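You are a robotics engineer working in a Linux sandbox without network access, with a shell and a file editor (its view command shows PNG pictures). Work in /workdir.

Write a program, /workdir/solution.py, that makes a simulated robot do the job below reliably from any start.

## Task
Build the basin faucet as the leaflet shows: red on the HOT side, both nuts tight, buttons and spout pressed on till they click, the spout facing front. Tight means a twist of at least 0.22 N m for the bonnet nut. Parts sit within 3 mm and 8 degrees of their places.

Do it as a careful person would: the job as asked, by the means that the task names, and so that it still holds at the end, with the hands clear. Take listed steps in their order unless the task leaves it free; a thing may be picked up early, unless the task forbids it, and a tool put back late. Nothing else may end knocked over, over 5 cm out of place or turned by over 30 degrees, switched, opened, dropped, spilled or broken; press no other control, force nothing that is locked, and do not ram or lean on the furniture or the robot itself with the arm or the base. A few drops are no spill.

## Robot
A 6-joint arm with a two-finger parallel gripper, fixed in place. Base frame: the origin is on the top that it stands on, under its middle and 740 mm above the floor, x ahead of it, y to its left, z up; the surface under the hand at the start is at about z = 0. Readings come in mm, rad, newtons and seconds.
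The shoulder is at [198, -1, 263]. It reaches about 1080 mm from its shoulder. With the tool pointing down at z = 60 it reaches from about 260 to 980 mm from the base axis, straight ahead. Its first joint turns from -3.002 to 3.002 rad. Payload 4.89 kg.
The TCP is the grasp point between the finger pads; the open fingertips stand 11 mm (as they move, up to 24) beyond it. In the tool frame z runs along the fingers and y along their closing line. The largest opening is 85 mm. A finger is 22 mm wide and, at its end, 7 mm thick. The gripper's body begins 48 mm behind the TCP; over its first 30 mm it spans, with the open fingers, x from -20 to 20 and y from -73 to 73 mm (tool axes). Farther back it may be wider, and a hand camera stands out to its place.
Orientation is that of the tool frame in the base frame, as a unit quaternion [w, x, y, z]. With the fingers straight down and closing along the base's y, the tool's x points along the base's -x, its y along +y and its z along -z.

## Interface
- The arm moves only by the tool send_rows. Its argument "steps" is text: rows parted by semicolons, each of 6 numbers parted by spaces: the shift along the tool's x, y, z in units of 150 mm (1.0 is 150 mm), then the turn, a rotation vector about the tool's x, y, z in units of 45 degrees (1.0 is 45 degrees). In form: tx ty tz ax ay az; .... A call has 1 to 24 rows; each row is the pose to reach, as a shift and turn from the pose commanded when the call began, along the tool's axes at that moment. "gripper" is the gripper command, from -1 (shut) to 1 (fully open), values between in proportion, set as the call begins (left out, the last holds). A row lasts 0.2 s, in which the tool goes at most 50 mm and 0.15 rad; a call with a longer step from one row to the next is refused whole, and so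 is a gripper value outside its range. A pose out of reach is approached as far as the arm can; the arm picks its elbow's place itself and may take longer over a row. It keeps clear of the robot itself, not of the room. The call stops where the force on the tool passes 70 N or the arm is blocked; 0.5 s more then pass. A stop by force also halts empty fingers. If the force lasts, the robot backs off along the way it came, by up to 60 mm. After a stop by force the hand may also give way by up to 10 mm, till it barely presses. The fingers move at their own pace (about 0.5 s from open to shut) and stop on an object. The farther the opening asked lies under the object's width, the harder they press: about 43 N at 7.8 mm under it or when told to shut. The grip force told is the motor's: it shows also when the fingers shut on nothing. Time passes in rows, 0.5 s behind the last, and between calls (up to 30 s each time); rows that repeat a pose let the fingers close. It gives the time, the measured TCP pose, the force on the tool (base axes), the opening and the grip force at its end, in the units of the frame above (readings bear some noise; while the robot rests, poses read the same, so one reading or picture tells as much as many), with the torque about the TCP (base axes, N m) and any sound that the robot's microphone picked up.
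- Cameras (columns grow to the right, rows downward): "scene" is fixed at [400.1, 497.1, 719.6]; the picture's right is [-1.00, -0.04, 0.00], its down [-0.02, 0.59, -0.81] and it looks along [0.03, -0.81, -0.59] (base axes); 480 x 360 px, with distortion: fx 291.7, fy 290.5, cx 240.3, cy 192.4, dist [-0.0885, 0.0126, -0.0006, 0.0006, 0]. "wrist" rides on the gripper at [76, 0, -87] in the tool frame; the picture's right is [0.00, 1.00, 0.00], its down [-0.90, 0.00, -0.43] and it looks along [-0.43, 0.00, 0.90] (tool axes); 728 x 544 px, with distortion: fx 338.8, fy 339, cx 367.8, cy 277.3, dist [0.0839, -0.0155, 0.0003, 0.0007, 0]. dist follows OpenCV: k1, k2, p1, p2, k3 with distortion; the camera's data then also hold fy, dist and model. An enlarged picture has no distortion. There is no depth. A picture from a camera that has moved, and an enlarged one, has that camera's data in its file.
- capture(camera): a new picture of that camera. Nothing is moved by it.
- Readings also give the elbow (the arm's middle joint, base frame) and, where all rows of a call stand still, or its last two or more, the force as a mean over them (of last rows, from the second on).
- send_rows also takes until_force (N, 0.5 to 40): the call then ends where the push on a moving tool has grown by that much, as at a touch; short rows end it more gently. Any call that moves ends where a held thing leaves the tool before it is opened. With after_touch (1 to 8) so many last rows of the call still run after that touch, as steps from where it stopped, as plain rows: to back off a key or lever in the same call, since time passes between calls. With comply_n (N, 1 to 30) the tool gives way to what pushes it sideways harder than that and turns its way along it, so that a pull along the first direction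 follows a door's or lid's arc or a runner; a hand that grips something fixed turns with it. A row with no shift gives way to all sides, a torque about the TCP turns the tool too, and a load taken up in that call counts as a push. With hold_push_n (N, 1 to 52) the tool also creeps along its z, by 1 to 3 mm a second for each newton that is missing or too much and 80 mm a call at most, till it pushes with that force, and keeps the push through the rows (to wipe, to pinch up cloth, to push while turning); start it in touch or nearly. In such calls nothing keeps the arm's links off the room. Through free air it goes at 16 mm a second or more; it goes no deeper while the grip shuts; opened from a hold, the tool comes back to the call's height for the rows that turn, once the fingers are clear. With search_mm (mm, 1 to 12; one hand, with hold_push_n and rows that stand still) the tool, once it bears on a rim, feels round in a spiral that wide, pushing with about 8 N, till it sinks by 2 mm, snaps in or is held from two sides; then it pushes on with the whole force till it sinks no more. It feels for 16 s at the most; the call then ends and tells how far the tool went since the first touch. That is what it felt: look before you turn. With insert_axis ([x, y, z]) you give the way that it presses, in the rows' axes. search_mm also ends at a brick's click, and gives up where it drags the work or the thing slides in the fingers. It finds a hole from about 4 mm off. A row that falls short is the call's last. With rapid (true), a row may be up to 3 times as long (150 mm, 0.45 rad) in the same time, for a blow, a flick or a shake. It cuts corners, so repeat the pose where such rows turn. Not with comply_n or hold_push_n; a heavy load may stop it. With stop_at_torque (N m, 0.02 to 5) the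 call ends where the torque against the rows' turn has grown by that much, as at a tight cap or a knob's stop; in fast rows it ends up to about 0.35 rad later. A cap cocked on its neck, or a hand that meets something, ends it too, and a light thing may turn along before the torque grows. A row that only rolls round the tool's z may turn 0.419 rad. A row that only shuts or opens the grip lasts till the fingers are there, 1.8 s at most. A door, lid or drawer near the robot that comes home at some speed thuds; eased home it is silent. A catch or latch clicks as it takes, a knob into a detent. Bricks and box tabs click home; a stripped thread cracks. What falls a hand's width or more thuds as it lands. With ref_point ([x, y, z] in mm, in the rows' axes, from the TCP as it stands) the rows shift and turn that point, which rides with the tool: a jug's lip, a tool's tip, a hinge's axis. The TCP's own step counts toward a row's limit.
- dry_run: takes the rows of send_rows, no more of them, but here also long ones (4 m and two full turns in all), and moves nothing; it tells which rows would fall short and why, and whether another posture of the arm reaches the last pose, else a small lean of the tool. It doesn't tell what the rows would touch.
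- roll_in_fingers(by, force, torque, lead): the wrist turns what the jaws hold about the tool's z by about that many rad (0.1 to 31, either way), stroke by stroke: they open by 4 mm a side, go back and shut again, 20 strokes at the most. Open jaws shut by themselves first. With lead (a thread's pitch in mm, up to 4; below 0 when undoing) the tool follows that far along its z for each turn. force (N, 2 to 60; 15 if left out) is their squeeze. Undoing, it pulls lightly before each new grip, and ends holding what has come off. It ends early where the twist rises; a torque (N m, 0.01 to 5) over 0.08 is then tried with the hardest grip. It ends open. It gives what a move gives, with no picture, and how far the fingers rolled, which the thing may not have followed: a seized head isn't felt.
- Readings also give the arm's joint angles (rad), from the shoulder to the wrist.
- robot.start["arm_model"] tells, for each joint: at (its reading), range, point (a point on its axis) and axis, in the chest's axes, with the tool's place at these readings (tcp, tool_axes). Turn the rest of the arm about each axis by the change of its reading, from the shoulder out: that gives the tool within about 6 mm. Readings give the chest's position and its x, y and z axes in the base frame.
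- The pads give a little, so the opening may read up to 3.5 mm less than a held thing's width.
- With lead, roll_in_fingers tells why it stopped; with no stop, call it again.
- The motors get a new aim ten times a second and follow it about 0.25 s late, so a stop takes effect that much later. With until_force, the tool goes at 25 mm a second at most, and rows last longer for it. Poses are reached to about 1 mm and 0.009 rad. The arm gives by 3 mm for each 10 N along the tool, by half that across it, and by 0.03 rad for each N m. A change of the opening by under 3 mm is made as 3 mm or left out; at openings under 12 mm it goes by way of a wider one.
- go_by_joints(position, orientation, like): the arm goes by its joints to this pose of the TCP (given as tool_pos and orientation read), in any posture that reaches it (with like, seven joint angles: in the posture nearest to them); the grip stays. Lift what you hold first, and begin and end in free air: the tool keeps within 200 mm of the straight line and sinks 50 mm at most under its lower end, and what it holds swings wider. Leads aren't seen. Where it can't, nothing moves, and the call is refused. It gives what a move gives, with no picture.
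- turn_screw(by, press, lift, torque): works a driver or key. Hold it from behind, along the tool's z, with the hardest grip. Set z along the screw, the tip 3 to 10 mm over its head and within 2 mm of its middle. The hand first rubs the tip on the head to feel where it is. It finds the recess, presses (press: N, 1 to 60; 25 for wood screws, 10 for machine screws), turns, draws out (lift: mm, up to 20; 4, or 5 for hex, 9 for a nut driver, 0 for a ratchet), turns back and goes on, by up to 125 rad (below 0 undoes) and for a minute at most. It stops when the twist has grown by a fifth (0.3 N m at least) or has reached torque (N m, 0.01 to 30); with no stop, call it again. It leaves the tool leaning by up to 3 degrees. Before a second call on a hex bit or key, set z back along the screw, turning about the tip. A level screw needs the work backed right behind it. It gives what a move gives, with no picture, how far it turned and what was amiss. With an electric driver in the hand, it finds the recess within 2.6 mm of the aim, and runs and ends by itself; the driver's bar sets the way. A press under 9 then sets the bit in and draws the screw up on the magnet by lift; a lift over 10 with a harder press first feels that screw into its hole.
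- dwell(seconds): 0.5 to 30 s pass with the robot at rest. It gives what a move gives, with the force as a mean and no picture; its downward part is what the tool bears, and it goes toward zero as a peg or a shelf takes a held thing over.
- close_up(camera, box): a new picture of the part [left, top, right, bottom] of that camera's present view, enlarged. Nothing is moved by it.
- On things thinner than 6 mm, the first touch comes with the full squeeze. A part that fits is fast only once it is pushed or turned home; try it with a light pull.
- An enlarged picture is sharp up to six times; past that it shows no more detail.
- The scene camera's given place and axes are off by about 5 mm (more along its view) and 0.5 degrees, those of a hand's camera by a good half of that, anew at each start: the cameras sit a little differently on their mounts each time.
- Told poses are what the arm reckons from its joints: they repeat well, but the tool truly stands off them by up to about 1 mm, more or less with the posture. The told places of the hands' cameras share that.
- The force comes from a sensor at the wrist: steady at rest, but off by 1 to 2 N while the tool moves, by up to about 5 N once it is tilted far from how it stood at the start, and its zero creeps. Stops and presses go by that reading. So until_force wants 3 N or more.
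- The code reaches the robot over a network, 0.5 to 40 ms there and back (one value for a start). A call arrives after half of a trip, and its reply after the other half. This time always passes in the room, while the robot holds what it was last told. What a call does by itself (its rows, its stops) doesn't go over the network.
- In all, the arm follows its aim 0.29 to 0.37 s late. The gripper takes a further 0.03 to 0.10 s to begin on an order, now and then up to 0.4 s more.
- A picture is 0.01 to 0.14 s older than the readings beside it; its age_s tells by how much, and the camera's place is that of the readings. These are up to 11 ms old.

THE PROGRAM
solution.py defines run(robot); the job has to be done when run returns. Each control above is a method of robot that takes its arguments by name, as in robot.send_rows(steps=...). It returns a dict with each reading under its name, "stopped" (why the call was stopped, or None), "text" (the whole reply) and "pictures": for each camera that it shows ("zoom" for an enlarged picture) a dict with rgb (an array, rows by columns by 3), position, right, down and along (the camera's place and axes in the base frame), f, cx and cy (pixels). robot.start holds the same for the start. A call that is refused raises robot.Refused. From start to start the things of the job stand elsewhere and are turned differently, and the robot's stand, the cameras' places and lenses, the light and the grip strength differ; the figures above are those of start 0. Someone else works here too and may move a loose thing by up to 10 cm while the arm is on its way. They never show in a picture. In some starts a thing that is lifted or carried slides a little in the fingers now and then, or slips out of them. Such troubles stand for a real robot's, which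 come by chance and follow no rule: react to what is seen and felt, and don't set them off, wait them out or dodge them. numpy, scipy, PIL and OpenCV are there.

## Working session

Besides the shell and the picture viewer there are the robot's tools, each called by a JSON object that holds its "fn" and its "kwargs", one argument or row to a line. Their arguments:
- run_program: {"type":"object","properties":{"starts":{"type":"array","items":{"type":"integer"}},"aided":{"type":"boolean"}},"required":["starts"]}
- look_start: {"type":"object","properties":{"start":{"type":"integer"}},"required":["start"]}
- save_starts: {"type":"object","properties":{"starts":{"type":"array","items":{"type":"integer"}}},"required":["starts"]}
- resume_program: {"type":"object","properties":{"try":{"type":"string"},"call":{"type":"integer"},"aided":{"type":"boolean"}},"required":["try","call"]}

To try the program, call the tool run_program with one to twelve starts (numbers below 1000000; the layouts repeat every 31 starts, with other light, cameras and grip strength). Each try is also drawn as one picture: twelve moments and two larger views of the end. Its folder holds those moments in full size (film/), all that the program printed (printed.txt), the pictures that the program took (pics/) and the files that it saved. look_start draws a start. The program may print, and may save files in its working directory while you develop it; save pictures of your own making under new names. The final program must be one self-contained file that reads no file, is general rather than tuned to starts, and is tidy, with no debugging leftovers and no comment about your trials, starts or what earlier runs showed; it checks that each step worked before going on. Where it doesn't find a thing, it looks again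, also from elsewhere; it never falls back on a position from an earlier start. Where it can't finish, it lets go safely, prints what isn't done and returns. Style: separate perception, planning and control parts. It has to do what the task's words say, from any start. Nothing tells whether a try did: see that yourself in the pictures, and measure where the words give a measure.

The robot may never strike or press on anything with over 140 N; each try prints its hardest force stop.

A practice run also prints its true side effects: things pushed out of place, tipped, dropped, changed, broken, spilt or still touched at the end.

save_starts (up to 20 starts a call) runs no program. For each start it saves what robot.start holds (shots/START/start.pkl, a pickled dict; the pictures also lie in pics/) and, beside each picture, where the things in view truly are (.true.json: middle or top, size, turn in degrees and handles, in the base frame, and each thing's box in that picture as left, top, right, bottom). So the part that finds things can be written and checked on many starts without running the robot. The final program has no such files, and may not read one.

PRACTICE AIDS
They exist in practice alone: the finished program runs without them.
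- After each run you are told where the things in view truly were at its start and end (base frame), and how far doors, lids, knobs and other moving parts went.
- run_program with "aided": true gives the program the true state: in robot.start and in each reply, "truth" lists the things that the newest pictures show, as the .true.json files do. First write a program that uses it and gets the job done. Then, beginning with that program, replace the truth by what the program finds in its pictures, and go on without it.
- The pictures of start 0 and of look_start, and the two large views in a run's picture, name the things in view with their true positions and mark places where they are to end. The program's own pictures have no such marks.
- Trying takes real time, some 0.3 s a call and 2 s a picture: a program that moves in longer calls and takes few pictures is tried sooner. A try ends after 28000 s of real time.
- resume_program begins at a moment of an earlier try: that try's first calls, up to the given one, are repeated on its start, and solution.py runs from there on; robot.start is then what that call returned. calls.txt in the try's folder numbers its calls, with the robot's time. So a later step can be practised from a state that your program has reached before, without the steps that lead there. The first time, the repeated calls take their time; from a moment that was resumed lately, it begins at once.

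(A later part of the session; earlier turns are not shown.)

```bash
cd /workdir; cat src/25_fit.py src/30_overhead.py
```

```text
# =====================================================================================================================
# Perception: fitting models to pictures
# =====================================================================================================================


def drawn_outline(view, shape, pose):
    """The outline points that show, in the shape's frame, with their pixels and the outline's normals there."""
    points, tangents = shape.outline(carry(inverse(pose), view.eye))
    pixels = view.project(carry(pose, points))
    along = unit(view.project(carry(pose, points + 0.1 * tangents)) - pixels)
    return points, pixels, along[:, ::-1] * [1, -1]


def patches(image, pixels, reach):
    """The squares of an image round these pixels."""
    size = 2 * reach + 1
    squares = np.lib.stride_tricks.sliding_window_view(np.pad(image, size), (size, size))
    columns, rows = (np.clip(pixels.round().astype(int) + size - reach, 0, np.array(squares.shape[1::-1]) - 1)).T
    return squares[rows, columns]


def halo(window, shape, pose):
    """Pixels of a band just outside the shape's silhouette."""
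    scale = window.scale_at(carry(pose, shape.middle))
    outside = np.ones(window.clear.shape, np.uint8)
    inside = window.project(carry(pose, shape.skin[0])).round().astype(int)
    columns, rows = np.clip(inside, 0, np.array(outside.shape[::-1]) - 1).T
    outside[rows, columns] = 0
    distance = cv2.distanceTransform(outside, cv2.DIST_L2, 3) / scale
    pixels = np.argwhere((distance > 2.5) & (distance < 5))[:, ::-1]
    return pixels[::max(1, len(pixels) // 120)]


def likeness(window, shape, pose, reach, on_table):
    """How well edges and colours match the shape, for each shift of its image by up to so many pixels."""
    _, pixels, normals = drawn_outline(window, shape, pose)
    directions = np.round(np.arctan2(normals[:, 1], normals[:, 0]) / np.pi * DIRECTIONS).astype(int) % DIRECTIONS
    edges = sum(patches(window.edges[k], pixels[directions == k], reach).sum(0) for k in set(directions))
    edges = edges / np.maximum(patches(window.clear, pixels, reach).sum(0), 0.6 * len(normals))
    points, areas, materials = shape.face(carry(inverse(pose), window.eye))
    pixels, colours, weight = window.project(carry(pose, points)), 1.0, 1e-6
    for material in set(materials) - ({"any"} if on_table else {"any", "dark"}):  # a bore is dark only on the table
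        chosen = materials == material
        right, seen = (np.tensordot(areas[chosen], patches(image, pixels[chosen], reach), 1)
                       for image in (window.materials[material] * window.clear, window.clear))
        share = np.sqrt(areas[chosen].sum())
        colours, weight = colours * ((right + 0.5) / (seen + 1.0)) ** (share / 50), weight + share / 50
    scores = edges * colours ** (1 / weight)
    if on_table:
        strange = (1 - window.materials["table"]) * window.clear
        scores *= (1 - patches(strange, halo(window, shape, pose), reach).mean(0)) ** 1.5
    return scores


def slide(window, shape, pose, reach, on_table=False):
    """Shifts a pose by up to so many mm across the line of sight to where it fits best, and returns the score and
    that pose, at its former height."""
    middle = carry(pose, shape.middle)
    span = max(1, round(reach * window.scale_at(middle)))
    scores = likeness(window, shape, pose, span, on_table)
    row, column = np.unravel_index(scores.argmax(), scores.shape)
    spot = window.on_level(window.project(middle) + [column - span, row - span], middle[2])[0]
    return float(scores.max()), shifted(pose, spot - middle)


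@dataclass
class Matches:
    """Outline points of a shape and the edges found for them in one view."""
    view: View
    points: np.ndarray
    pixels: np.ndarray
    normals: np.ndarray
    weights: np.ndarray
    scale: float

    def misses(self, pose, camera=None):
        return ((self.view.project(carry(pose, self.points), camera) - self.pixels) * self.normals).sum(1) / self.scale


def match_edges(view, shape, pose, reach):
    points, pixels, normals = drawn_outline(view, shape, pose)
    scale = view.scale_at(carry(pose, shape.middle))
    shown = view.shows(carry(pose, points)) if len(points) else np.zeros(0, bool)
    points, pixels, normals = points[shown], pixels[shown], normals[shown]
    if not len(points):
        return Matches(view, points, pixels, normals, np.zeros(0), scale)
    span = max(2.0, reach * scale)
    steps = np.arange(-round(2 * span) - 2, round(2 * span) + 3) / 2
    across = pixels[:, None] + steps[:, None] * normals[:, None]
    colours = sum(sample(view.smooth, across + side * normals[:, None, ::-1] * [1, -1]) for side in (-1.5, 0, 1.5)) / 3
    change = colours[:, 2:] - colours[:, :-2]
    slope = np.linalg.norm(change - 0.3 * change.mean(2, keepdims=True), axis=2) / (colours.mean((1, 2))[:, None] + 25)
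    before, here, after = slope[:, :-2], slope[:, 1:-1], slope[:, 2:]
    merit = np.sqrt(here) * np.exp(-0.7 * (steps[2:-2] / span) ** 2) * (here >= before) * (here > after)
    best = np.arange(len(points)), merit.argmax(1)
    offset = steps[2:-2][best[1]] + np.clip(
        0.25 * (after[best] - before[best]) / (2 * here[best] - before[best] - after[best] + 1e-9), -0.25, 0.25)
    weights = ramp(here[best], 0.008, 0.04) * (merit[best] > 0)
    return Matches(view, points, pixels + offset[:, None] * normals, normals, weights, scale)


def robust_fit(misses, weights, spreads, tolerance):
    """Gauss-Newton from zero for parameters that are expected within these spreads; outliers lose their weight."""
    scaled, nudges = np.zeros(len(spreads)), 1e-4 * np.eye(len(spreads))
    miss = misses(scaled)
    slopes = np.column_stack([(misses(nudge * spreads) - miss) / 1e-4 for nudge in nudges])
    for _ in range(6):
        trust = weights / (1 + (miss / tolerance) ** 2) ** 2 / (3 * tolerance) ** 2
        scaled -= np.linalg.solve(slopes.T @ (trust[:, None] * slopes) + np.eye(len(spreads)),
                                  slopes.T @ (trust * miss) + scaled)
        miss = misses(scaled * spreads)
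    return scaled * spreads


def refine(views, shape, pose, spreads, reach=1.5, pivot=None):
    """Fits a pose to the edges. It may shift and turn about the pivot's axes, each by about its spread. Returns
    the share of the outline that was found, and the pose."""
    pivot = rigid(carry(pose, shape.middle)) if pivot is None else pivot
    spreads = np.array(spreads, float)
    for step in (reach, reach, reach / 2, min(reach / 3, 0.5), 0.35):
        matches = [match_edges(view, shape, pose, step) for view in views]
        weights = np.concatenate([found.weights for found in matches])
        if weights.sum() < 5:
            return 0.0, pose
        local = inverse(pivot) @ pose

        def moved(change):
            return pivot @ rigid(change[:3], change[3:]) @ local

        def misses(change):
            return np.concatenate([found.misses(moved(change)) for found in matches])

        change = robust_fit(misses, weights, spreads, 0.4 * step)
        pose = moved(change)
    close = max(0.25, 0.7 / min(found.scale for found in matches))
    return float((weights * (np.abs(misses(change)) < close)).mean()), pose


def adjust_camera(views, body):
    """Fits the body's pose together with a correction of the hand camera's mounting to views from several sides."""
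    mount = np.eye(4)
    singles = []
    for view in views:
        middle = carry(body, BODY.middle)
        rough = max((slide(view.window(middle, 110, 1.3), BODY, body @ rigid(turn=angle * Z), 16)
                     for angle in np.radians([-4, -2, 0, 2, 4])), key=lambda found: found[0])[1]
        singles.append(refine([view], BODY, rough, (3, 3, 5, 0.01, 0.01, 0.03), 2.0)[1])
    spreads = np.array([4, 4, 4, 0.01, 0.01, 0.01, 10, 10, 0.5, 0.002, 0.002, 0.05])
    for reach, tolerance in ((0.6, 5.0), (0.6, 0.4), (0.5, 0.25)):
        matches = [match_edges(view, BODY, single, reach) for view, single in zip(views, singles)]

        def misses(change):
            pose = body @ rigid(change[6:9], change[9:])
            return np.concatenate([found.misses(pose, found.view.pose @ mount @ rigid(change[:3], change[3:6]))
                                   for found in matches])

        change = robust_fit(misses, np.concatenate([found.weights for found in matches]), spreads, tolerance)
        error = float(np.median(np.abs(misses(change))))
        mount, body = mount @ rigid(change[:3], change[3:6]), body @ rigid(change[6:9], change[9:])
    return error, mount, body


def reading_offset(tools, views):
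    """The level shift that brings the tool's readings in line with the camera's, from views at several rolls."""
    terms = np.vstack([np.column_stack([tool[:3, :3], X, Y]) for tool in tools])
    arms = np.concatenate([view.eye - tool[:3, 3] for tool, view in zip(tools, views)])
    return np.r_[np.linalg.lstsq(terms, arms, rcond=None)[0][3:], 0]


# =====================================================================================================================
# Perception: finding the large things by their colours
# =====================================================================================================================

# Each pattern lists places on or round a thing and the material to be seen there; "-" asks for anything else.
BODY_PATTERN = (
    ("wood", np.vstack([lattice(np.arange(-95, 96, 19), [-45, 38, 45], [28]),
                        lattice([-97, -89, 89, 97], [-30, 0, 30], [28])])),
    ("-wood", lattice([-73, -28, -16, 16, 28], [-18, -8, 8, 18], [PLATE_TOP])),
    ("-table", lattice(np.arange(-72, 73, 24), [-16, 0, 16], [PLATE_TOP])),
    ("table", np.vstack([lattice(np.arange(-90, 91, 30), [-72, 72], [10]),
                         lattice([-128, 128], [-45, -28, 28, 45], [10])])),
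)
BOSS_PATTERN = (("brass", np.array([x * X + 11.5 * level(a) + (BOSS_TOP - 2) * Z
                                    for x in BOSS_X.values() for a in np.arange(10) * np.pi / 5])),)
RACK_PATTERN = (
    ("wood", lattice(np.arange(-99, 100, 11), [-21, 21], [RACK_TOP])),
    ("wood", lattice([-99, -52, 0, 52, 99], [-12, 0, 12], [RACK_TOP])),
    ("-wood", lattice(np.arange(-90, 91, 15), [-41, 41], [10])),
    ("-wood", lattice([-118, 118], [-18, 0, 18], [10])),
)
LEAFLET_HALF, LEAFLET_HEIGHT, LEAFLET_LEAN, LEAFLET_DEPTH = 210.0, 265.0, 128.0, 193.0


def on_leaflet(xs, shares):
    """Points of the leaflet's face; its frame lies in the middle of the foot of that face, with y to the back."""
    return np.array([(x, share * LEAFLET_LEAN, share * LEAFLET_HEIGHT) for x in xs for share in shares])


LEAFLET_PATTERN = (
    ("white", on_leaflet(np.arange(-200, 201, 20), [0.03, 0.08])),
    ("table", lattice(np.arange(-200, 201, 20), [-9, -20], [0])),
    ("white", on_leaflet([-203, -195], [0.03, 0.08, 0.14])),
    ("white", on_leaflet([195, 203], [0.03, 0.08, 0.14])),
    ("table", on_leaflet([-232, -220], [0.0, 0.03, 0.06])),
    ("table", on_leaflet([220, 232], [0.0, 0.03, 0.06])),
)


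class Overhead:
    """Several views merged into maps of the materials on level planes."""

    def __init__(self, views, middle, radius, cell):
        self.views, self.cell = views, cell
        self.axis = np.arange(-radius, radius + 1, cell)
        self.cells = lattice(middle[0] + self.axis, middle[1] + self.axis, [0]).reshape(len(self.axis), -1, 3)
        self.layers = {}

    def layer(self, material, height):
        if material.startswith("-"):
            return 1 - self.layer(material[1:], height)
        if (material, height) not in self.layers:
            total, weight = 0.02 * 0.4, 0.02
            for view in self.views:
                points = self.cells + height * Z
                pixels = view.project(points)
                trust = sample(view.clear, pixels, cv2.BORDER_CONSTANT) * unit(view.eye - points)[..., 2] ** 4
                total, weight = total + trust * sample(view.materials[material], pixels), weight + trust
            self.layers[material, height] = (total / weight).astype(np.float32)
        return self.layers[material, height]

    def find(self, pattern, headings, allowed, count=1):
        """The best places of a pattern among the allowed cells, as pairs of score and pose."""
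        places = np.argwhere(allowed)
        if not len(places):
            return []
        scores = np.ones((len(headings), len(places)), np.float32)
        for row, angle in zip(scores, headings):
            for material, points in pattern:
                steps = (carry(rigid(turn=angle * Z), points)[:, :2] / self.cell).round().astype(int)
                seen = 0
                for step, height in zip(steps, points[:, 2]):
                    i, j = np.clip(places + step, 0, len(self.axis) - 1).T
                    seen = seen + self.layer(material, round(height))[i, j]
                row *= seen / len(points)
        found, best = [], scores.max(0)
        while len(found) < count and best.max() > 0:
            place = best.argmax()
            found.append((best[place] ** (1 / len(pattern)),
                          rigid(self.cells[tuple(places[place])], headings[scores[:, place].argmax()] * Z)))
            best[np.linalg.norm(places - places[place], axis=1) * self.cell < 120] = 0
        return found

    def near(self, material, height, radius, share):
        """The cells round which at least this share is of the material."""
        size = int(2 * radius / self.cell) | 1
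        return cv2.blur(self.layer(material, height), (size, size)) > share


def body_guesses(views):
    """Where the faucet's body may stand, judged from afar; the likeliest first."""
    overhead = Overhead(views, (0, 0), 1100, 8)
    distance = np.linalg.norm(overhead.cells, axis=-1)
    allowed = overhead.near("table", 10, 170, 0.25) & (distance > 250) & (distance < 1000)
    return [pose for _, pose in overhead.find(BODY_PATTERN, np.radians(np.arange(0, 180, 10)), allowed, 4)]


def find_body(view, near):
    """The body's rough pose from a view above it, with the red word on the HOT side; None if it isn't there."""
    overhead = Overhead([view], near, 400, 3)
    found = overhead.find(BODY_PATTERN + BOSS_PATTERN, np.radians(np.arange(0, 180, 3)),
                          overhead.near("wood", 28, 55, 0.2) & (overhead.layer("table", 50) < 0.5))
    if not found or found[0][0] < 0.6:
        return None

    def lettering(pose):
        hot, cold = (view.project(carry(pose, lattice(x + np.arange(-22, 23, 2), [-43, -39, -35], [28]))[None])
                     for x in BOSS_X.values())
        hot, cold = sample(view.colour, hot).mean((0, 1)), sample(view.colour, cold).mean((0, 1))
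        return hot[0] - cold[0] + cold[1] - hot[1]

    return max((found[0][1] @ rigid(turn=angle * Z) for angle in (0, np.pi)), key=lettering)


def find_leaflet(views, body):
    overhead = Overhead(views, carry(body, 250 * Y), 600, 6)
    behind = carry(inverse(body), overhead.cells)[..., 1] > 60
    allowed = behind & overhead.near("table", 0, 15, 0.25) & overhead.near("white", 0, 15, 0.15)
    found = overhead.find(LEAFLET_PATTERN, heading(body[:3, 0]) + np.radians(np.arange(-30, 31, 2)), allowed)
    return found[0][1] if found and found[0][0] > 0.6 else None


def find_rack(views, middle, radius, body):
    overhead = Overhead(views, middle, radius, 3)
    off_body = (np.abs(carry(inverse(body), overhead.cells))[..., :2] > (125, 70)).any(-1)
    allowed = off_body & overhead.near("wood", RACK_TOP, 18, 0.6)
    found = overhead.find(RACK_PATTERN, np.radians(np.arange(0, 180, 3)), allowed)
    if not found or found[0][0] < 0.7:
        return None
    fits = [refine(views, RACK, found[0][1] @ rigid((0, aside, 0), angle * Z), (4, 4, 0.01, 1e-4, 1e-4, 0.05), 4.0)
            for angle in (0, np.pi) for aside in (-5, 0, 5)]
    return max(fits, key=lambda fit: fit[0])[1]
```

```bash
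cd /workdir; cat src/40_parts.py src/45_bench.py
```

```text
# =====================================================================================================================
# Perception: finding the parts
# =====================================================================================================================

SIGNATURES = {"red": ("red cartridge", "red button"), "blue": ("blue cartridge", "blue button"),
              "white": ("cover", "handle"), "brass": ("nut",), "rubber": ("seal",)}
REVERSIBLE = ("nut", "cover", "handle", "red button", "blue button")
SURE_SCORE, LEAST_SCORE = 0.6, 0.35


@dataclass(eq=False)
class Part:
    kind: str
    pose: np.ndarray
    score: float = 1.0

    @property
    def shape(self):
        return SHAPES[self.kind]

    @property
    def is_lying_chrome(self):
        return self.kind in CORES and self.lean > 0.9

    @property
    def lies_flat(self):
        return self.kind in REVERSIBLE and not 0.3 < self.lean < 2.8

    def both_ways(self):
        """Itself and, if its ends are easily mistaken for each other, itself turned end for end."""
        turned = Part(self.kind, self.pose @ rigid(self.shape.top * Z) @ UPSIDE_DOWN)
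        return [self, turned] if self.kind in REVERSIBLE else [self]

    @property
    def look(self):
        """The shape that pictures show of it."""
        return CORES[self.kind] if self.is_lying_chrome else self.shape

    @property
    def middle(self):
        return carry(self.pose, self.shape.middle)

    @property
    def hull(self):
        return carry(self.pose, self.shape.hull)

    @property
    def lean(self):
        return angle_between(self.pose[:3, 2], Z)


@cache
def resting_poses(kind, upright):
    """The poses in which a part can rest at the origin of a level surface: standing, or else in any other way."""
    turns = np.radians(np.arange(0, 90, 10)) if kind == "handle" else [0.0]
    if upright:
        return [rigid(turn=angle * Z) for angle in turns]
    poses = []
    for lean in np.radians(TOPPLED_LEANS[kind]):
        pose = rigid(turn=lean * X)
        pose = shifted(pose, -carry(pose, SHAPES[kind].skin[0])[:, 2].min() * Z)
        poses += [rigid(turn=angle * Z) @ pose for angle in (ANY_SPIN if lean < 3 and kind not in RACKED else turns)]
    return poses


def spots_of(view, material):
    """Pixels in the middle of small patches of a material."""
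    patch = cv2.GaussianBlur(view.materials[material] * (1 - view.materials["table"]) * view.clear, (0, 0), 1.0)
    mask = cv2.morphologyEx((patch > 0.35).astype(np.uint8), cv2.MORPH_CLOSE, np.ones((5, 5), np.uint8))
    count, labels, stats, middles = cv2.connectedComponentsWithStats(mask)
    spots = []
    for label in range(1, count):
        scale = view.scale_at(view.on_level(middles[label], 10)[0])
        length = stats[label, 2:4].max() / scale
        if stats[label, cv2.CC_STAT_AREA] > max(12, 30 * scale ** 2) and length < 140:
            pixels = np.argwhere(labels == label)[:, ::-1].astype(np.float32)
            pieces = int(np.ceil(length / 70))
            spots += list(cv2.kmeans(pixels, pieces, None, (cv2.TERM_CRITERIA_MAX_ITER, 10, 0), 1,
                                     cv2.KMEANS_PP_CENTERS)[2])
    return spots


def best_part(view, pixel, kinds, floor):
    """The part on a surface of this height that explains the picture best round this pixel."""
    point = view.on_level(pixel, floor + 15)[0]
    window = view.window(point, 78, np.clip(1.4 * view.scale_at(point), 1.2, 2.0))
    found = []
    for upright in (True, False):
        for kind in kinds:
            shape, rough = SHAPES[kind], []
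            for pose in resting_poses(kind, upright):
                middle = carry(pose, shape.middle)
                start = shifted(pose, view.on_level(pixel, floor + middle[2])[0] - middle)
                rough.append(slide(window, shape, start, 16, floor == 0))
            for _, pose in sorted(rough, key=lambda fit: -fit[0])[:2]:
                pose = refine([window], shape, pose, (2, 2, 0.01, 1e-4, 1e-4, 0.1), 2.5)[1]
                score = slide(window, shape, pose, 0.5, floor == 0)[0]
                found.append(Part(kind, pose, score if upright else 0.9 * score))
        if any(part.score > SURE_SCORE for part in found):
            break
    return max(found, key=by_score)


def by_score(part):
    return part.score


def distinct(parts):
    """Drops the parts that would lie inside a likelier one."""
    kept = []
    for part in sorted(parts, key=by_score, reverse=True):
        if all(np.linalg.norm((part.middle - other.middle)[:2]) > 17 for other in kept):
            kept.append(part)
    return kept


def parts_in(view, kinds, inside, floor=0.0):
    """The parts of these kinds that a view shows on a level surface, at places which pass this test."""
    found = []
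    for material, signed in SIGNATURES.items():
        wanted = [kind for kind in signed if kind in kinds]
        for pixel in spots_of(view, material) if wanted else ():
            if inside(view.on_level(pixel, floor + 10)[0]) and not any(covers(view, part, pixel) for part in found):
                found.append(best_part(view, pixel, wanted, floor))
    return distinct([part for part in found if part.score > LEAST_SCORE])


def streak(kind, pose, eye):
    """Points within the bright core of a lying spout or rod as seen from the eye, and points just off the part."""
    radii = SPINES[kind][:, 3:]
    points = carry(pose, SPINES[kind][:, :3]) + 0.35 * radii * Z
    along = unit(np.gradient(points, axis=0))
    aside = unit(np.cross(along, eye - points))
    ends = [points[[0, -1]] + beyond * along[[0, -1]] * [[-1], [1]] for beyond in (5, 6, 7)]
    return (np.vstack([points + share * radii * aside for share in (-0.45, 0.45)]),
            np.vstack([points + side * (radii + 1.5) * aside for side in (-1, 1)] + ends))


def lying_chrome(view, kind, middle, radius, floor=0):
    """The likeliest place of the spout or the rod, lying about level at this height round a place."""
    overhead, height, found = Overhead([view], middle, radius, 1.5), floor + 10, []
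    allowed = (overhead.layer("white", height) > 0.7) & ~overhead.near("white", height, 14, 0.7)
    for pose in resting_poses(kind, False):
        pose = shifted(pose, -carry(pose, (0, 0, 108)) * [1, 1, 0])
        inside, outside = (points * [1, 1, 0] + height * Z for points in streak(kind, pose, 1e4 * Z))
        pattern = (("white", inside), ("-white", outside))
        for score, place in overhead.find(pattern, np.radians(np.arange(0, 360, 2.5)), allowed):
            found.append(Part(kind, shifted(place @ pose, floor * Z), score ** 2))
    return max(found, key=by_score, default=None)


def trace_core(views, part, spreads):
    """A lying spout or rod, shifted and turned by about these spreads to where it runs along its bright core."""
    windows, pivot = [view.window(part.middle, part.shape.radius + 30, 1.5) for view in views], rigid(part.middle)

    def moved(change):
        return pivot @ rigid(*(change * spreads).reshape(2, 3)) @ inverse(pivot) @ part.pose

    def agreement(change, brights):
        shares = []
        for window, bright in zip(windows, brights):
            inside, outside = (sample(bright, window.project(points[None])).mean()
                               for points in streak(part.kind, moved(change), window.eye))
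            shares.append(inside * (1 - outside))
        return np.mean(shares)

    change = np.zeros(6)
    for blur in (7, 3, 1):
        brights = [cv2.GaussianBlur(0.4 + (window.materials["white"] - 0.4) * window.clear, (0, 0), blur)
                   for window in windows]
        change = minimize(lambda trial: 0.003 * trial @ trial - agreement(trial, brights), change, method="Nelder-Mead",
                          options={"initial_simplex": change + 0.1 * blur * np.vstack([np.zeros(6), np.eye(6)]),
                                   "xatol": 0.02, "fatol": 1e-3}).x
    return Part(part.kind, moved(change), float(agreement(change, brights)))


def covers(view, part, pixel):
    hull = cv2.convexHull(view.project(carry(part.pose, part.shape.skin[0][::5])).astype(np.float32))
    return part.score > 0.45 and cv2.pointPolygonTest(hull, tuple(map(float, pixel)), True) > -2


def has_gone(view, part):
    """Whether the view shows bare table where the part was."""
    points = carry(part.pose, part.look.face(carry(inverse(part.pose), view.eye))[0])
    points = points[view.shows(points)]
    return len(points) > 60 and sample(view.materials["table"], view.project(points[None])).mean() > 0.75


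def turned_spout(views, pose, lean=0.0):
    """The spout that stands at a place and leans so far towards its nozzle, turned about as the views show it."""
    windows = [view.window(carry(pose, 90 * Z), 130, 1.2) for view in views]
    return max((pose @ rigid(turn=angle * Z) @ rigid(turn=lean * Y) for angle in np.radians(np.arange(0, 360, 6))),
               key=lambda turned: sum(slide(window, SHAPES["spout"], turned, 3)[0] for window in windows))


def part_on_rack(views, kind, rack):
    """The spout or the rod at its place on the rack, turned and leaning as the views show it."""
    shape, pose = SHAPES[kind], rack @ rigid(RACKED[kind])
    views = [view for view in views if view.shows(carry(pose, shape.hull)).mean() > 0.3]
    if kind == "spout":
        pose = turned_spout(views, pose, 0.04)
    score = 0.0
    for reach in (5, 2) if views else ():
        score, pose = refine(views, shape, pose, (2, 2, 0.3, 0.05, 0.05, 0.1 if kind == "spout" else 1e-4), reach, pose)
    return Part(kind, pose, score)


def spin_spread(part):
    """How freely a fit may turn a part about the vertical; a round one that stands shows no such turn."""
    return 0.1 if part.kind in ("handle", "spout") or 0.5 < part.lean < 2.6 else 1e-4


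def pinpoint(view, part):
    """The part as a close view shows it, shifted on its level from where it is expected."""
    if part.is_lying_chrome:
        return trace_core([view], part, np.array([4, 4, 0, 0, 0, 0.04]))
    rough = slide(view.window(part.middle, part.shape.radius + 12, 2.5), part.shape, part.pose, 5)[1]
    score, pose = refine([view], part.shape, rough, (2, 2, 0.01, 1e-4, 1e-4, spin_spread(part) / 3))
    return Part(part.kind, pose, score)


def fit_freely(views, part):
    """The part as close views from several sides show it, however it leans. If it was taken to stand straight, a
    lean has to fit clearly better."""
    if part.is_lying_chrome:
        level_fit, free_fit = (trace_core(views, part, np.array([8, 8, 10 * free, 0.2 * free, 0.2 * free, 0.1]))
                               for free in (0, 1))
        return free_fit if free_fit.score > level_fit.score + 0.04 else level_fit
    fits = []
    for lean, reaches in product((0.08, 1e-4) if part.lean < 0.01 else (0.08,), ((2,), (5, 2), (9, 5, 2))):
        pose = part.pose
        for reach in reaches:
            score, pose = refine(views, part.shape, pose, (3, 3, 2, lean, lean, spin_spread(part)), reach)
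        fits.append((score - lean, Part(part.kind, pose, score)))
    return max(fits, key=lambda fit: fit[0])[1]


def fit_propped(views, part):
    """The part as close views from several sides show it, if it may be propped up in any way near its place."""
    shape, options = part.shape, []
    windows = [view.window(part.middle, shape.radius + 30, 1.2) for view in views]
    for lean, spin in product(np.radians(np.arange(15, 166, 25)), ANY_SPIN):
        pose = rigid(part.middle, spin * Z) @ rigid(turn=lean * Y) @ rigid(-shape.middle)
        scores, poses = zip(*(slide(window, shape, pose, 25) for window in windows))
        rays = unit([carry(slid, shape.middle) - view.eye for slid, view in zip(poses, views)])
        across = np.eye(3) - rays[:, :, None] * rays[:, None]
        middle = np.linalg.solve(across.sum(0), sum(matrix @ view.eye for matrix, view in zip(across, views)))
        options.append(Part(part.kind, shifted(pose, middle - part.middle), sum(scores)))
    fits = [fit_freely(views, option) for option in sorted(options, key=by_score)[-3:]]
    return max((fit for fit in fits if -3 < fit.hull[:, 2].min() < 90), key=by_score, default=part)


def fit_in_hand(view, part, tool):
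    """A held part as a close view shows it, if it has only settled between the pads."""
    shape = part.look
    spreads = (1.5, 0.7, 0.05, 0.003, 0.02 if shape.radius > 33 else 0.004, spin_spread(part) / 10)
    fits = [refine([view], shape, shifted(part.pose, aside * tool[:3, 0]), spreads, 1.2, tool @ rigid(15 * Z))
            for aside in (0, -1.5, 1.5)]
    score, pose = max(fits, key=lambda fit: fit[0])
    window = view.window(part.middle, shape.radius + 10, 2.5)
    return Part(part.kind, pose, np.sqrt(score * slide(window, shape, pose, 1)[0]))


def fit_slipped(view, part, tool):
    """A held part as a close view shows it, if it may have slid down or, less likely, swung between the pads."""
    pads, shape = tool @ rigid(15 * Z), part.look
    window = view.window(part.middle, shape.radius + 35, 2.5)

    def rated(score, pose):
        return Part(part.kind, pose, score * (1 - 0.6 * angle_between(pose[:3, 2], part.pose[:3, 2])))

    swings = np.linspace(-0.48, 0.48, 9) * (0.4 if part.kind in RACKED else 1)
    swung = [pads @ rigid(turn=swing * Y) @ inverse(pads) @ part.pose for swing in swings]
    rough = [rated(*slide(window, shape, shifted(pose, -sink * Z), 3))
             for pose in swung for sink in np.arange(-3, min(shape.radius, SAG + 3), 3)]
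    fits = []
    for guess in sorted(rough, key=by_score)[-5:]:
        score, pose = refine([view], shape, guess.pose, (1.0, 0.7, 1.5, 0.005, 0.06, spin_spread(part) / 10), 1.5, pads)
        fits.append(rated(np.sqrt(score * slide(window, shape, pose, 1)[0]), pose))
    return max(fits, key=by_score)


def way_up(view, part):
    """A part that lies flat, as a close view shows it. It is upside down unless it clearly looks more like standing;
    a handle is so if its upper face shows the countersink of its bore."""
    standing, overturned = (pinpoint(view, way) for way in sorted(part.both_ways(), key=lambda way: way.lean))
    if part.kind != "handle":
        return standing if standing.score > overturned.score + 0.12 else overturned
    rings = [[carry(overturned.pose, radius * level(angle)) for angle in np.arange(0, 6.2, 0.2)]
             for radius in (5.1, 7.5)]
    inner, outer = np.log(sample(view.smooth, view.project(rings)).sum(2) + 1)
    return overturned if np.median(np.abs(inner - outer)) > 0.055 else standing


def part_on_axis(views, kind, poses, most_rise):
    """A part that stands at one of these poses or up to so far above it, as the two best of these views show it."""
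    shape = SHAPES[kind]
    if kind == "spout":
        rough = turned_spout(views, poses[0])
        poses = [rough @ rigid(turn=angle * Z) for angle in np.radians([0, -2.5, 2.5, -5, 5])]
    middle = carry(poses[0], shape.middle + most_rise / 2 * Z)
    windows = [view.window(middle, shape.radius + most_rise / 2 + 6, 3.0) for view in views]
    poses = [shifted(pose, rise * Z) for pose in poses for rise in np.arange(0, most_rise + 1, 2)]
    likelihoods = np.array([[slide(window, shape, pose, 1)[0] for window in windows] for pose in poses])
    best = np.sort(likelihoods)[:, -2:].mean(1).argmax()
    chosen, pose = np.argsort(likelihoods[best])[-2:], poses[best]
    lean = 0.03 if kind == "spout" else 0.005
    spreads = (0.5, 0.5, 2, lean, lean, spin_spread(Part(kind, pose)))
    score, pose = refine([views[index] for index in chosen], shape, pose, spreads, 1.5, pose)
    return Part(kind, pose, np.sqrt(likelihoods[best, chosen].mean() * score))


def rod_in_guide(views, pose, most_rise):
    """The rod that leans in its guide at this pose or up to so far above it, going by where its knob is seen."""
    middle, aside, votes = carry(pose, KNOB.middle), np.arange(-10, 10.1, 0.5), []
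    places = (middle + lattice(aside, aside, np.arange(-1, most_rise, 0.5))).reshape(len(aside), -1, 3)
    for view in views:
        window = view.window(middle, 48, 3.0)
        scores = likeness(window, KNOB, pose, 100, False).astype(np.float32)
        votes.append(sample(scores, window.project(places) - window.project(middle) + 100).ravel())
    votes = np.sort(votes, 0)[-max(2, len(views) - 1):].mean(0)
    knob = places.reshape(-1, 3)[votes.argmax()]
    axis = unit(knob - carry(pose, 14 * Z))
    return Part("rod", frame(X, axis, knob - KNOB.middle[2] * axis), float(votes.max()))


# =====================================================================================================================
# Perception: what stands where
# =====================================================================================================================

WOOD_BLOCK = ((-105, -50, 0), (105, 50, 28))
BODY_BLOCKS = (WOOD_BLOCK, ((-80, -27, 28), (80, 27, PLATE_TOP)), ((-126, -14, 0), (126, 14, 8)),
               ((-5, 13, PLATE_TOP), (5, 23, GUIDE_TOP)))
RACK_BLOCK = ((-105, -27.5, 0), (105, 27.5, RACK_TOP))
ROBOT_PLATE, ROBOT_PEDESTAL = ((-150, -217, 67), (153, 147, 94)), ((-110, -110, 0), (110, 110, 67))
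POST_AT, POST_RADIUS = np.array([-96.0, -174.0]), 48.0  # the post that stands on the robot's plate
TABLE = np.array([(-640, -330, 0), (640, 455, 0)])  # in the body's frame; a wall rises from its back edge
SHELF_FRONT, SHELF_HEIGHT = 270.0, 725.0


def block_skin(block, spacing):
    """Points on the top and the sides of a block."""
    low, high = np.array(block, float)
    points = lattice(*(np.linspace(a, b, int((b - a) / spacing) + 2) for a, b in zip(low, high)))
    return points[(points[:, :2] == low[:2]).any(1) | (points == high).any(1)]


def leaflet_skin():
    face = on_leaflet(np.linspace(-LEAFLET_HALF, LEAFLET_HALF, 36), np.linspace(0, 1, 25))
    back = face * [1, 1 - LEAFLET_DEPTH / LEAFLET_LEAN, 1] + LEAFLET_DEPTH * Y
    return np.vstack([face, back])


def depth_under_plate(part):
    """How far a part stands in under the overhang of the robot's plate, counted from a finger's width before it."""
    (low, high), place = np.array(ROBOT_PLATE)[:, :2], part.middle[:2]
    return max(0.0, 22 + part.shape.radius - np.maximum(low - place, place - high).max())


class Bench:
    """The large things, the loose parts and the parts that are built in."""

    def __init__(self, body):
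        self.body, self.leaflet, self.rack = body, None, None
        self.loose, self.fitted, self.passed_over = [], [], []

    def blocks(self):
        placed = [(self.body, block) for block in BODY_BLOCKS] + [(self.rack, RACK_BLOCK)]
        return [(pose, block) for pose, block in placed if pose is not None]

    def obstacles(self, without=None):
        """Points on everything that the hand must keep clear of, but for the table."""
        along, back = np.arange(*TABLE[:, 0], 25), TABLE[1, 1]
        clouds = [carry(pose, block_skin(block, 6)) for pose, block in self.blocks()]
        clouds += [carry(self.body, BODY.hull), block_skin(ROBOT_PLATE, 10), block_skin(ROBOT_PEDESTAL, 15),
                   np.array([(*POST_AT, z) + POST_RADIUS * level(angle)
                             for z in range(100, 500, 15) for angle in np.arange(0, 6.2, 0.3)]),
                   carry(self.body, lattice(along, [back], np.arange(0, SHELF_HEIGHT, 25))),
                   carry(self.body, lattice(along, np.arange(SHELF_FRONT, back, 25), [SHELF_HEIGHT]))]
        clouds += [part.hull for part in self.loose + self.fitted if part is not without]
        if self.leaflet is not None:
            clouds.append(carry(self.leaflet, leaflet_skin()))
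        return np.vstack(clouds)

    def on_table(self, point):
        local = carry(inverse(self.body), point)[:2]
        return bool((local > TABLE[0, :2]).all() and (local < TABLE[1, :2]).all())

    def racked(self):
        return [part for part in self.loose if part.kind in RACKED and part.lean < 0.5]

    def missing_from_rack(self):
        return [kind for kind in RACKED if all(part.kind != kind for part in self.fitted + self.racked())]

    def without_known_parts(self, view):
        view = view.copy()
        for part in self.fitted + self.racked():
            view.speckle(part.hull, 3)
        view.speckle(carry(self.body, BODY.hull[BODY.hull[:, 2] > PLATE_TOP + 1]), 3)
        if self.leaflet is not None:
            view.cover(carry(self.leaflet, leaflet_skin()), 4)
        return view

    def update(self, view, middle, radius):
        """Takes in what a view shows of the parts on the table round a place."""
        def inside(point):
            return (self.on_table(point) and np.linalg.norm((point - middle)[:2]) < radius
                    and angle_between(view.eye - point, Z) < 0.95)

        view = self.without_known_parts(view)
        found = [lying_chrome(view, kind, middle, radius) for kind in self.missing_from_rack()]
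        found = [part for part in found if part and part.score > SURE_SCORE and self.on_table(part.middle)]
        for pose, block in self.blocks() + [(np.eye(4), ROBOT_PLATE)]:
            view.cover(carry(pose, block_skin(block, 30)), 1)
        for part in self.loose:
            part.score *= 0.9
        remaining = [part for part in self.loose if not has_gone(view, part)]
        self.loose = distinct(remaining + found + parts_in(view, SHAPES, inside))

    def update_tops(self, view, kind, middle):
        """Takes in the parts of a kind that have come to lie on the faucet's body or on the rack."""
        view = self.without_known_parts(view)
        found = [lying_chrome(view, kind, middle, 150, floor) for floor in (RACK_TOP, PLATE_TOP) if kind in RACKED]
        self.loose += sorted((part for part in found if part and part.score > 0.5), key=by_score)[-1:]
        for pose, (low, high) in self.blocks():
            def inside(point):
                local = carry(inverse(pose), point)[:2]
                return (local > low[:2]).all() and (local < high[:2]).all()

            self.loose = distinct(self.loose + parts_in(view, [kind], inside, high[2]))

    def update_rack(self, views, middle, radius):
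        """Finds the rack, and the spout and the rod as far as they stand on it."""
        rack = find_rack(views, middle, radius, self.body)
        if rack is not None:
            former, built_in = self.racked(), [part.kind for part in self.fitted]
            expected = RACKED if self.rack is None else [part.kind for part in former]
            found = [part_on_rack(views, kind, rack) for kind in RACKED if kind not in built_in]
            self.rack, self.loose = rack, [part for part in self.loose if part not in former]
            self.loose += [part for part in found if part.kind in expected or part.score > 0.4]

    def candidates(self, kind):
        """The loose parts of a kind, the surest first, but for those that are passed over for now."""
        parts = [part for part in self.loose if part.kind == kind
                 and all(np.linalg.norm(part.middle - other.middle) > 12 for other in self.passed_over)]
        return sorted(parts, key=by_score, reverse=True)

    def fitted_at(self, part):
        """The built-in part that this one has been seen as, if any."""
        alike = (other for other in self.fitted if other.kind == part.kind)
        return next((other for other in alike if gap(other.pose, part.pose) < 10), None)

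    def forget(self, part):
        self.loose = [other for other in self.loose if other is not part]
```

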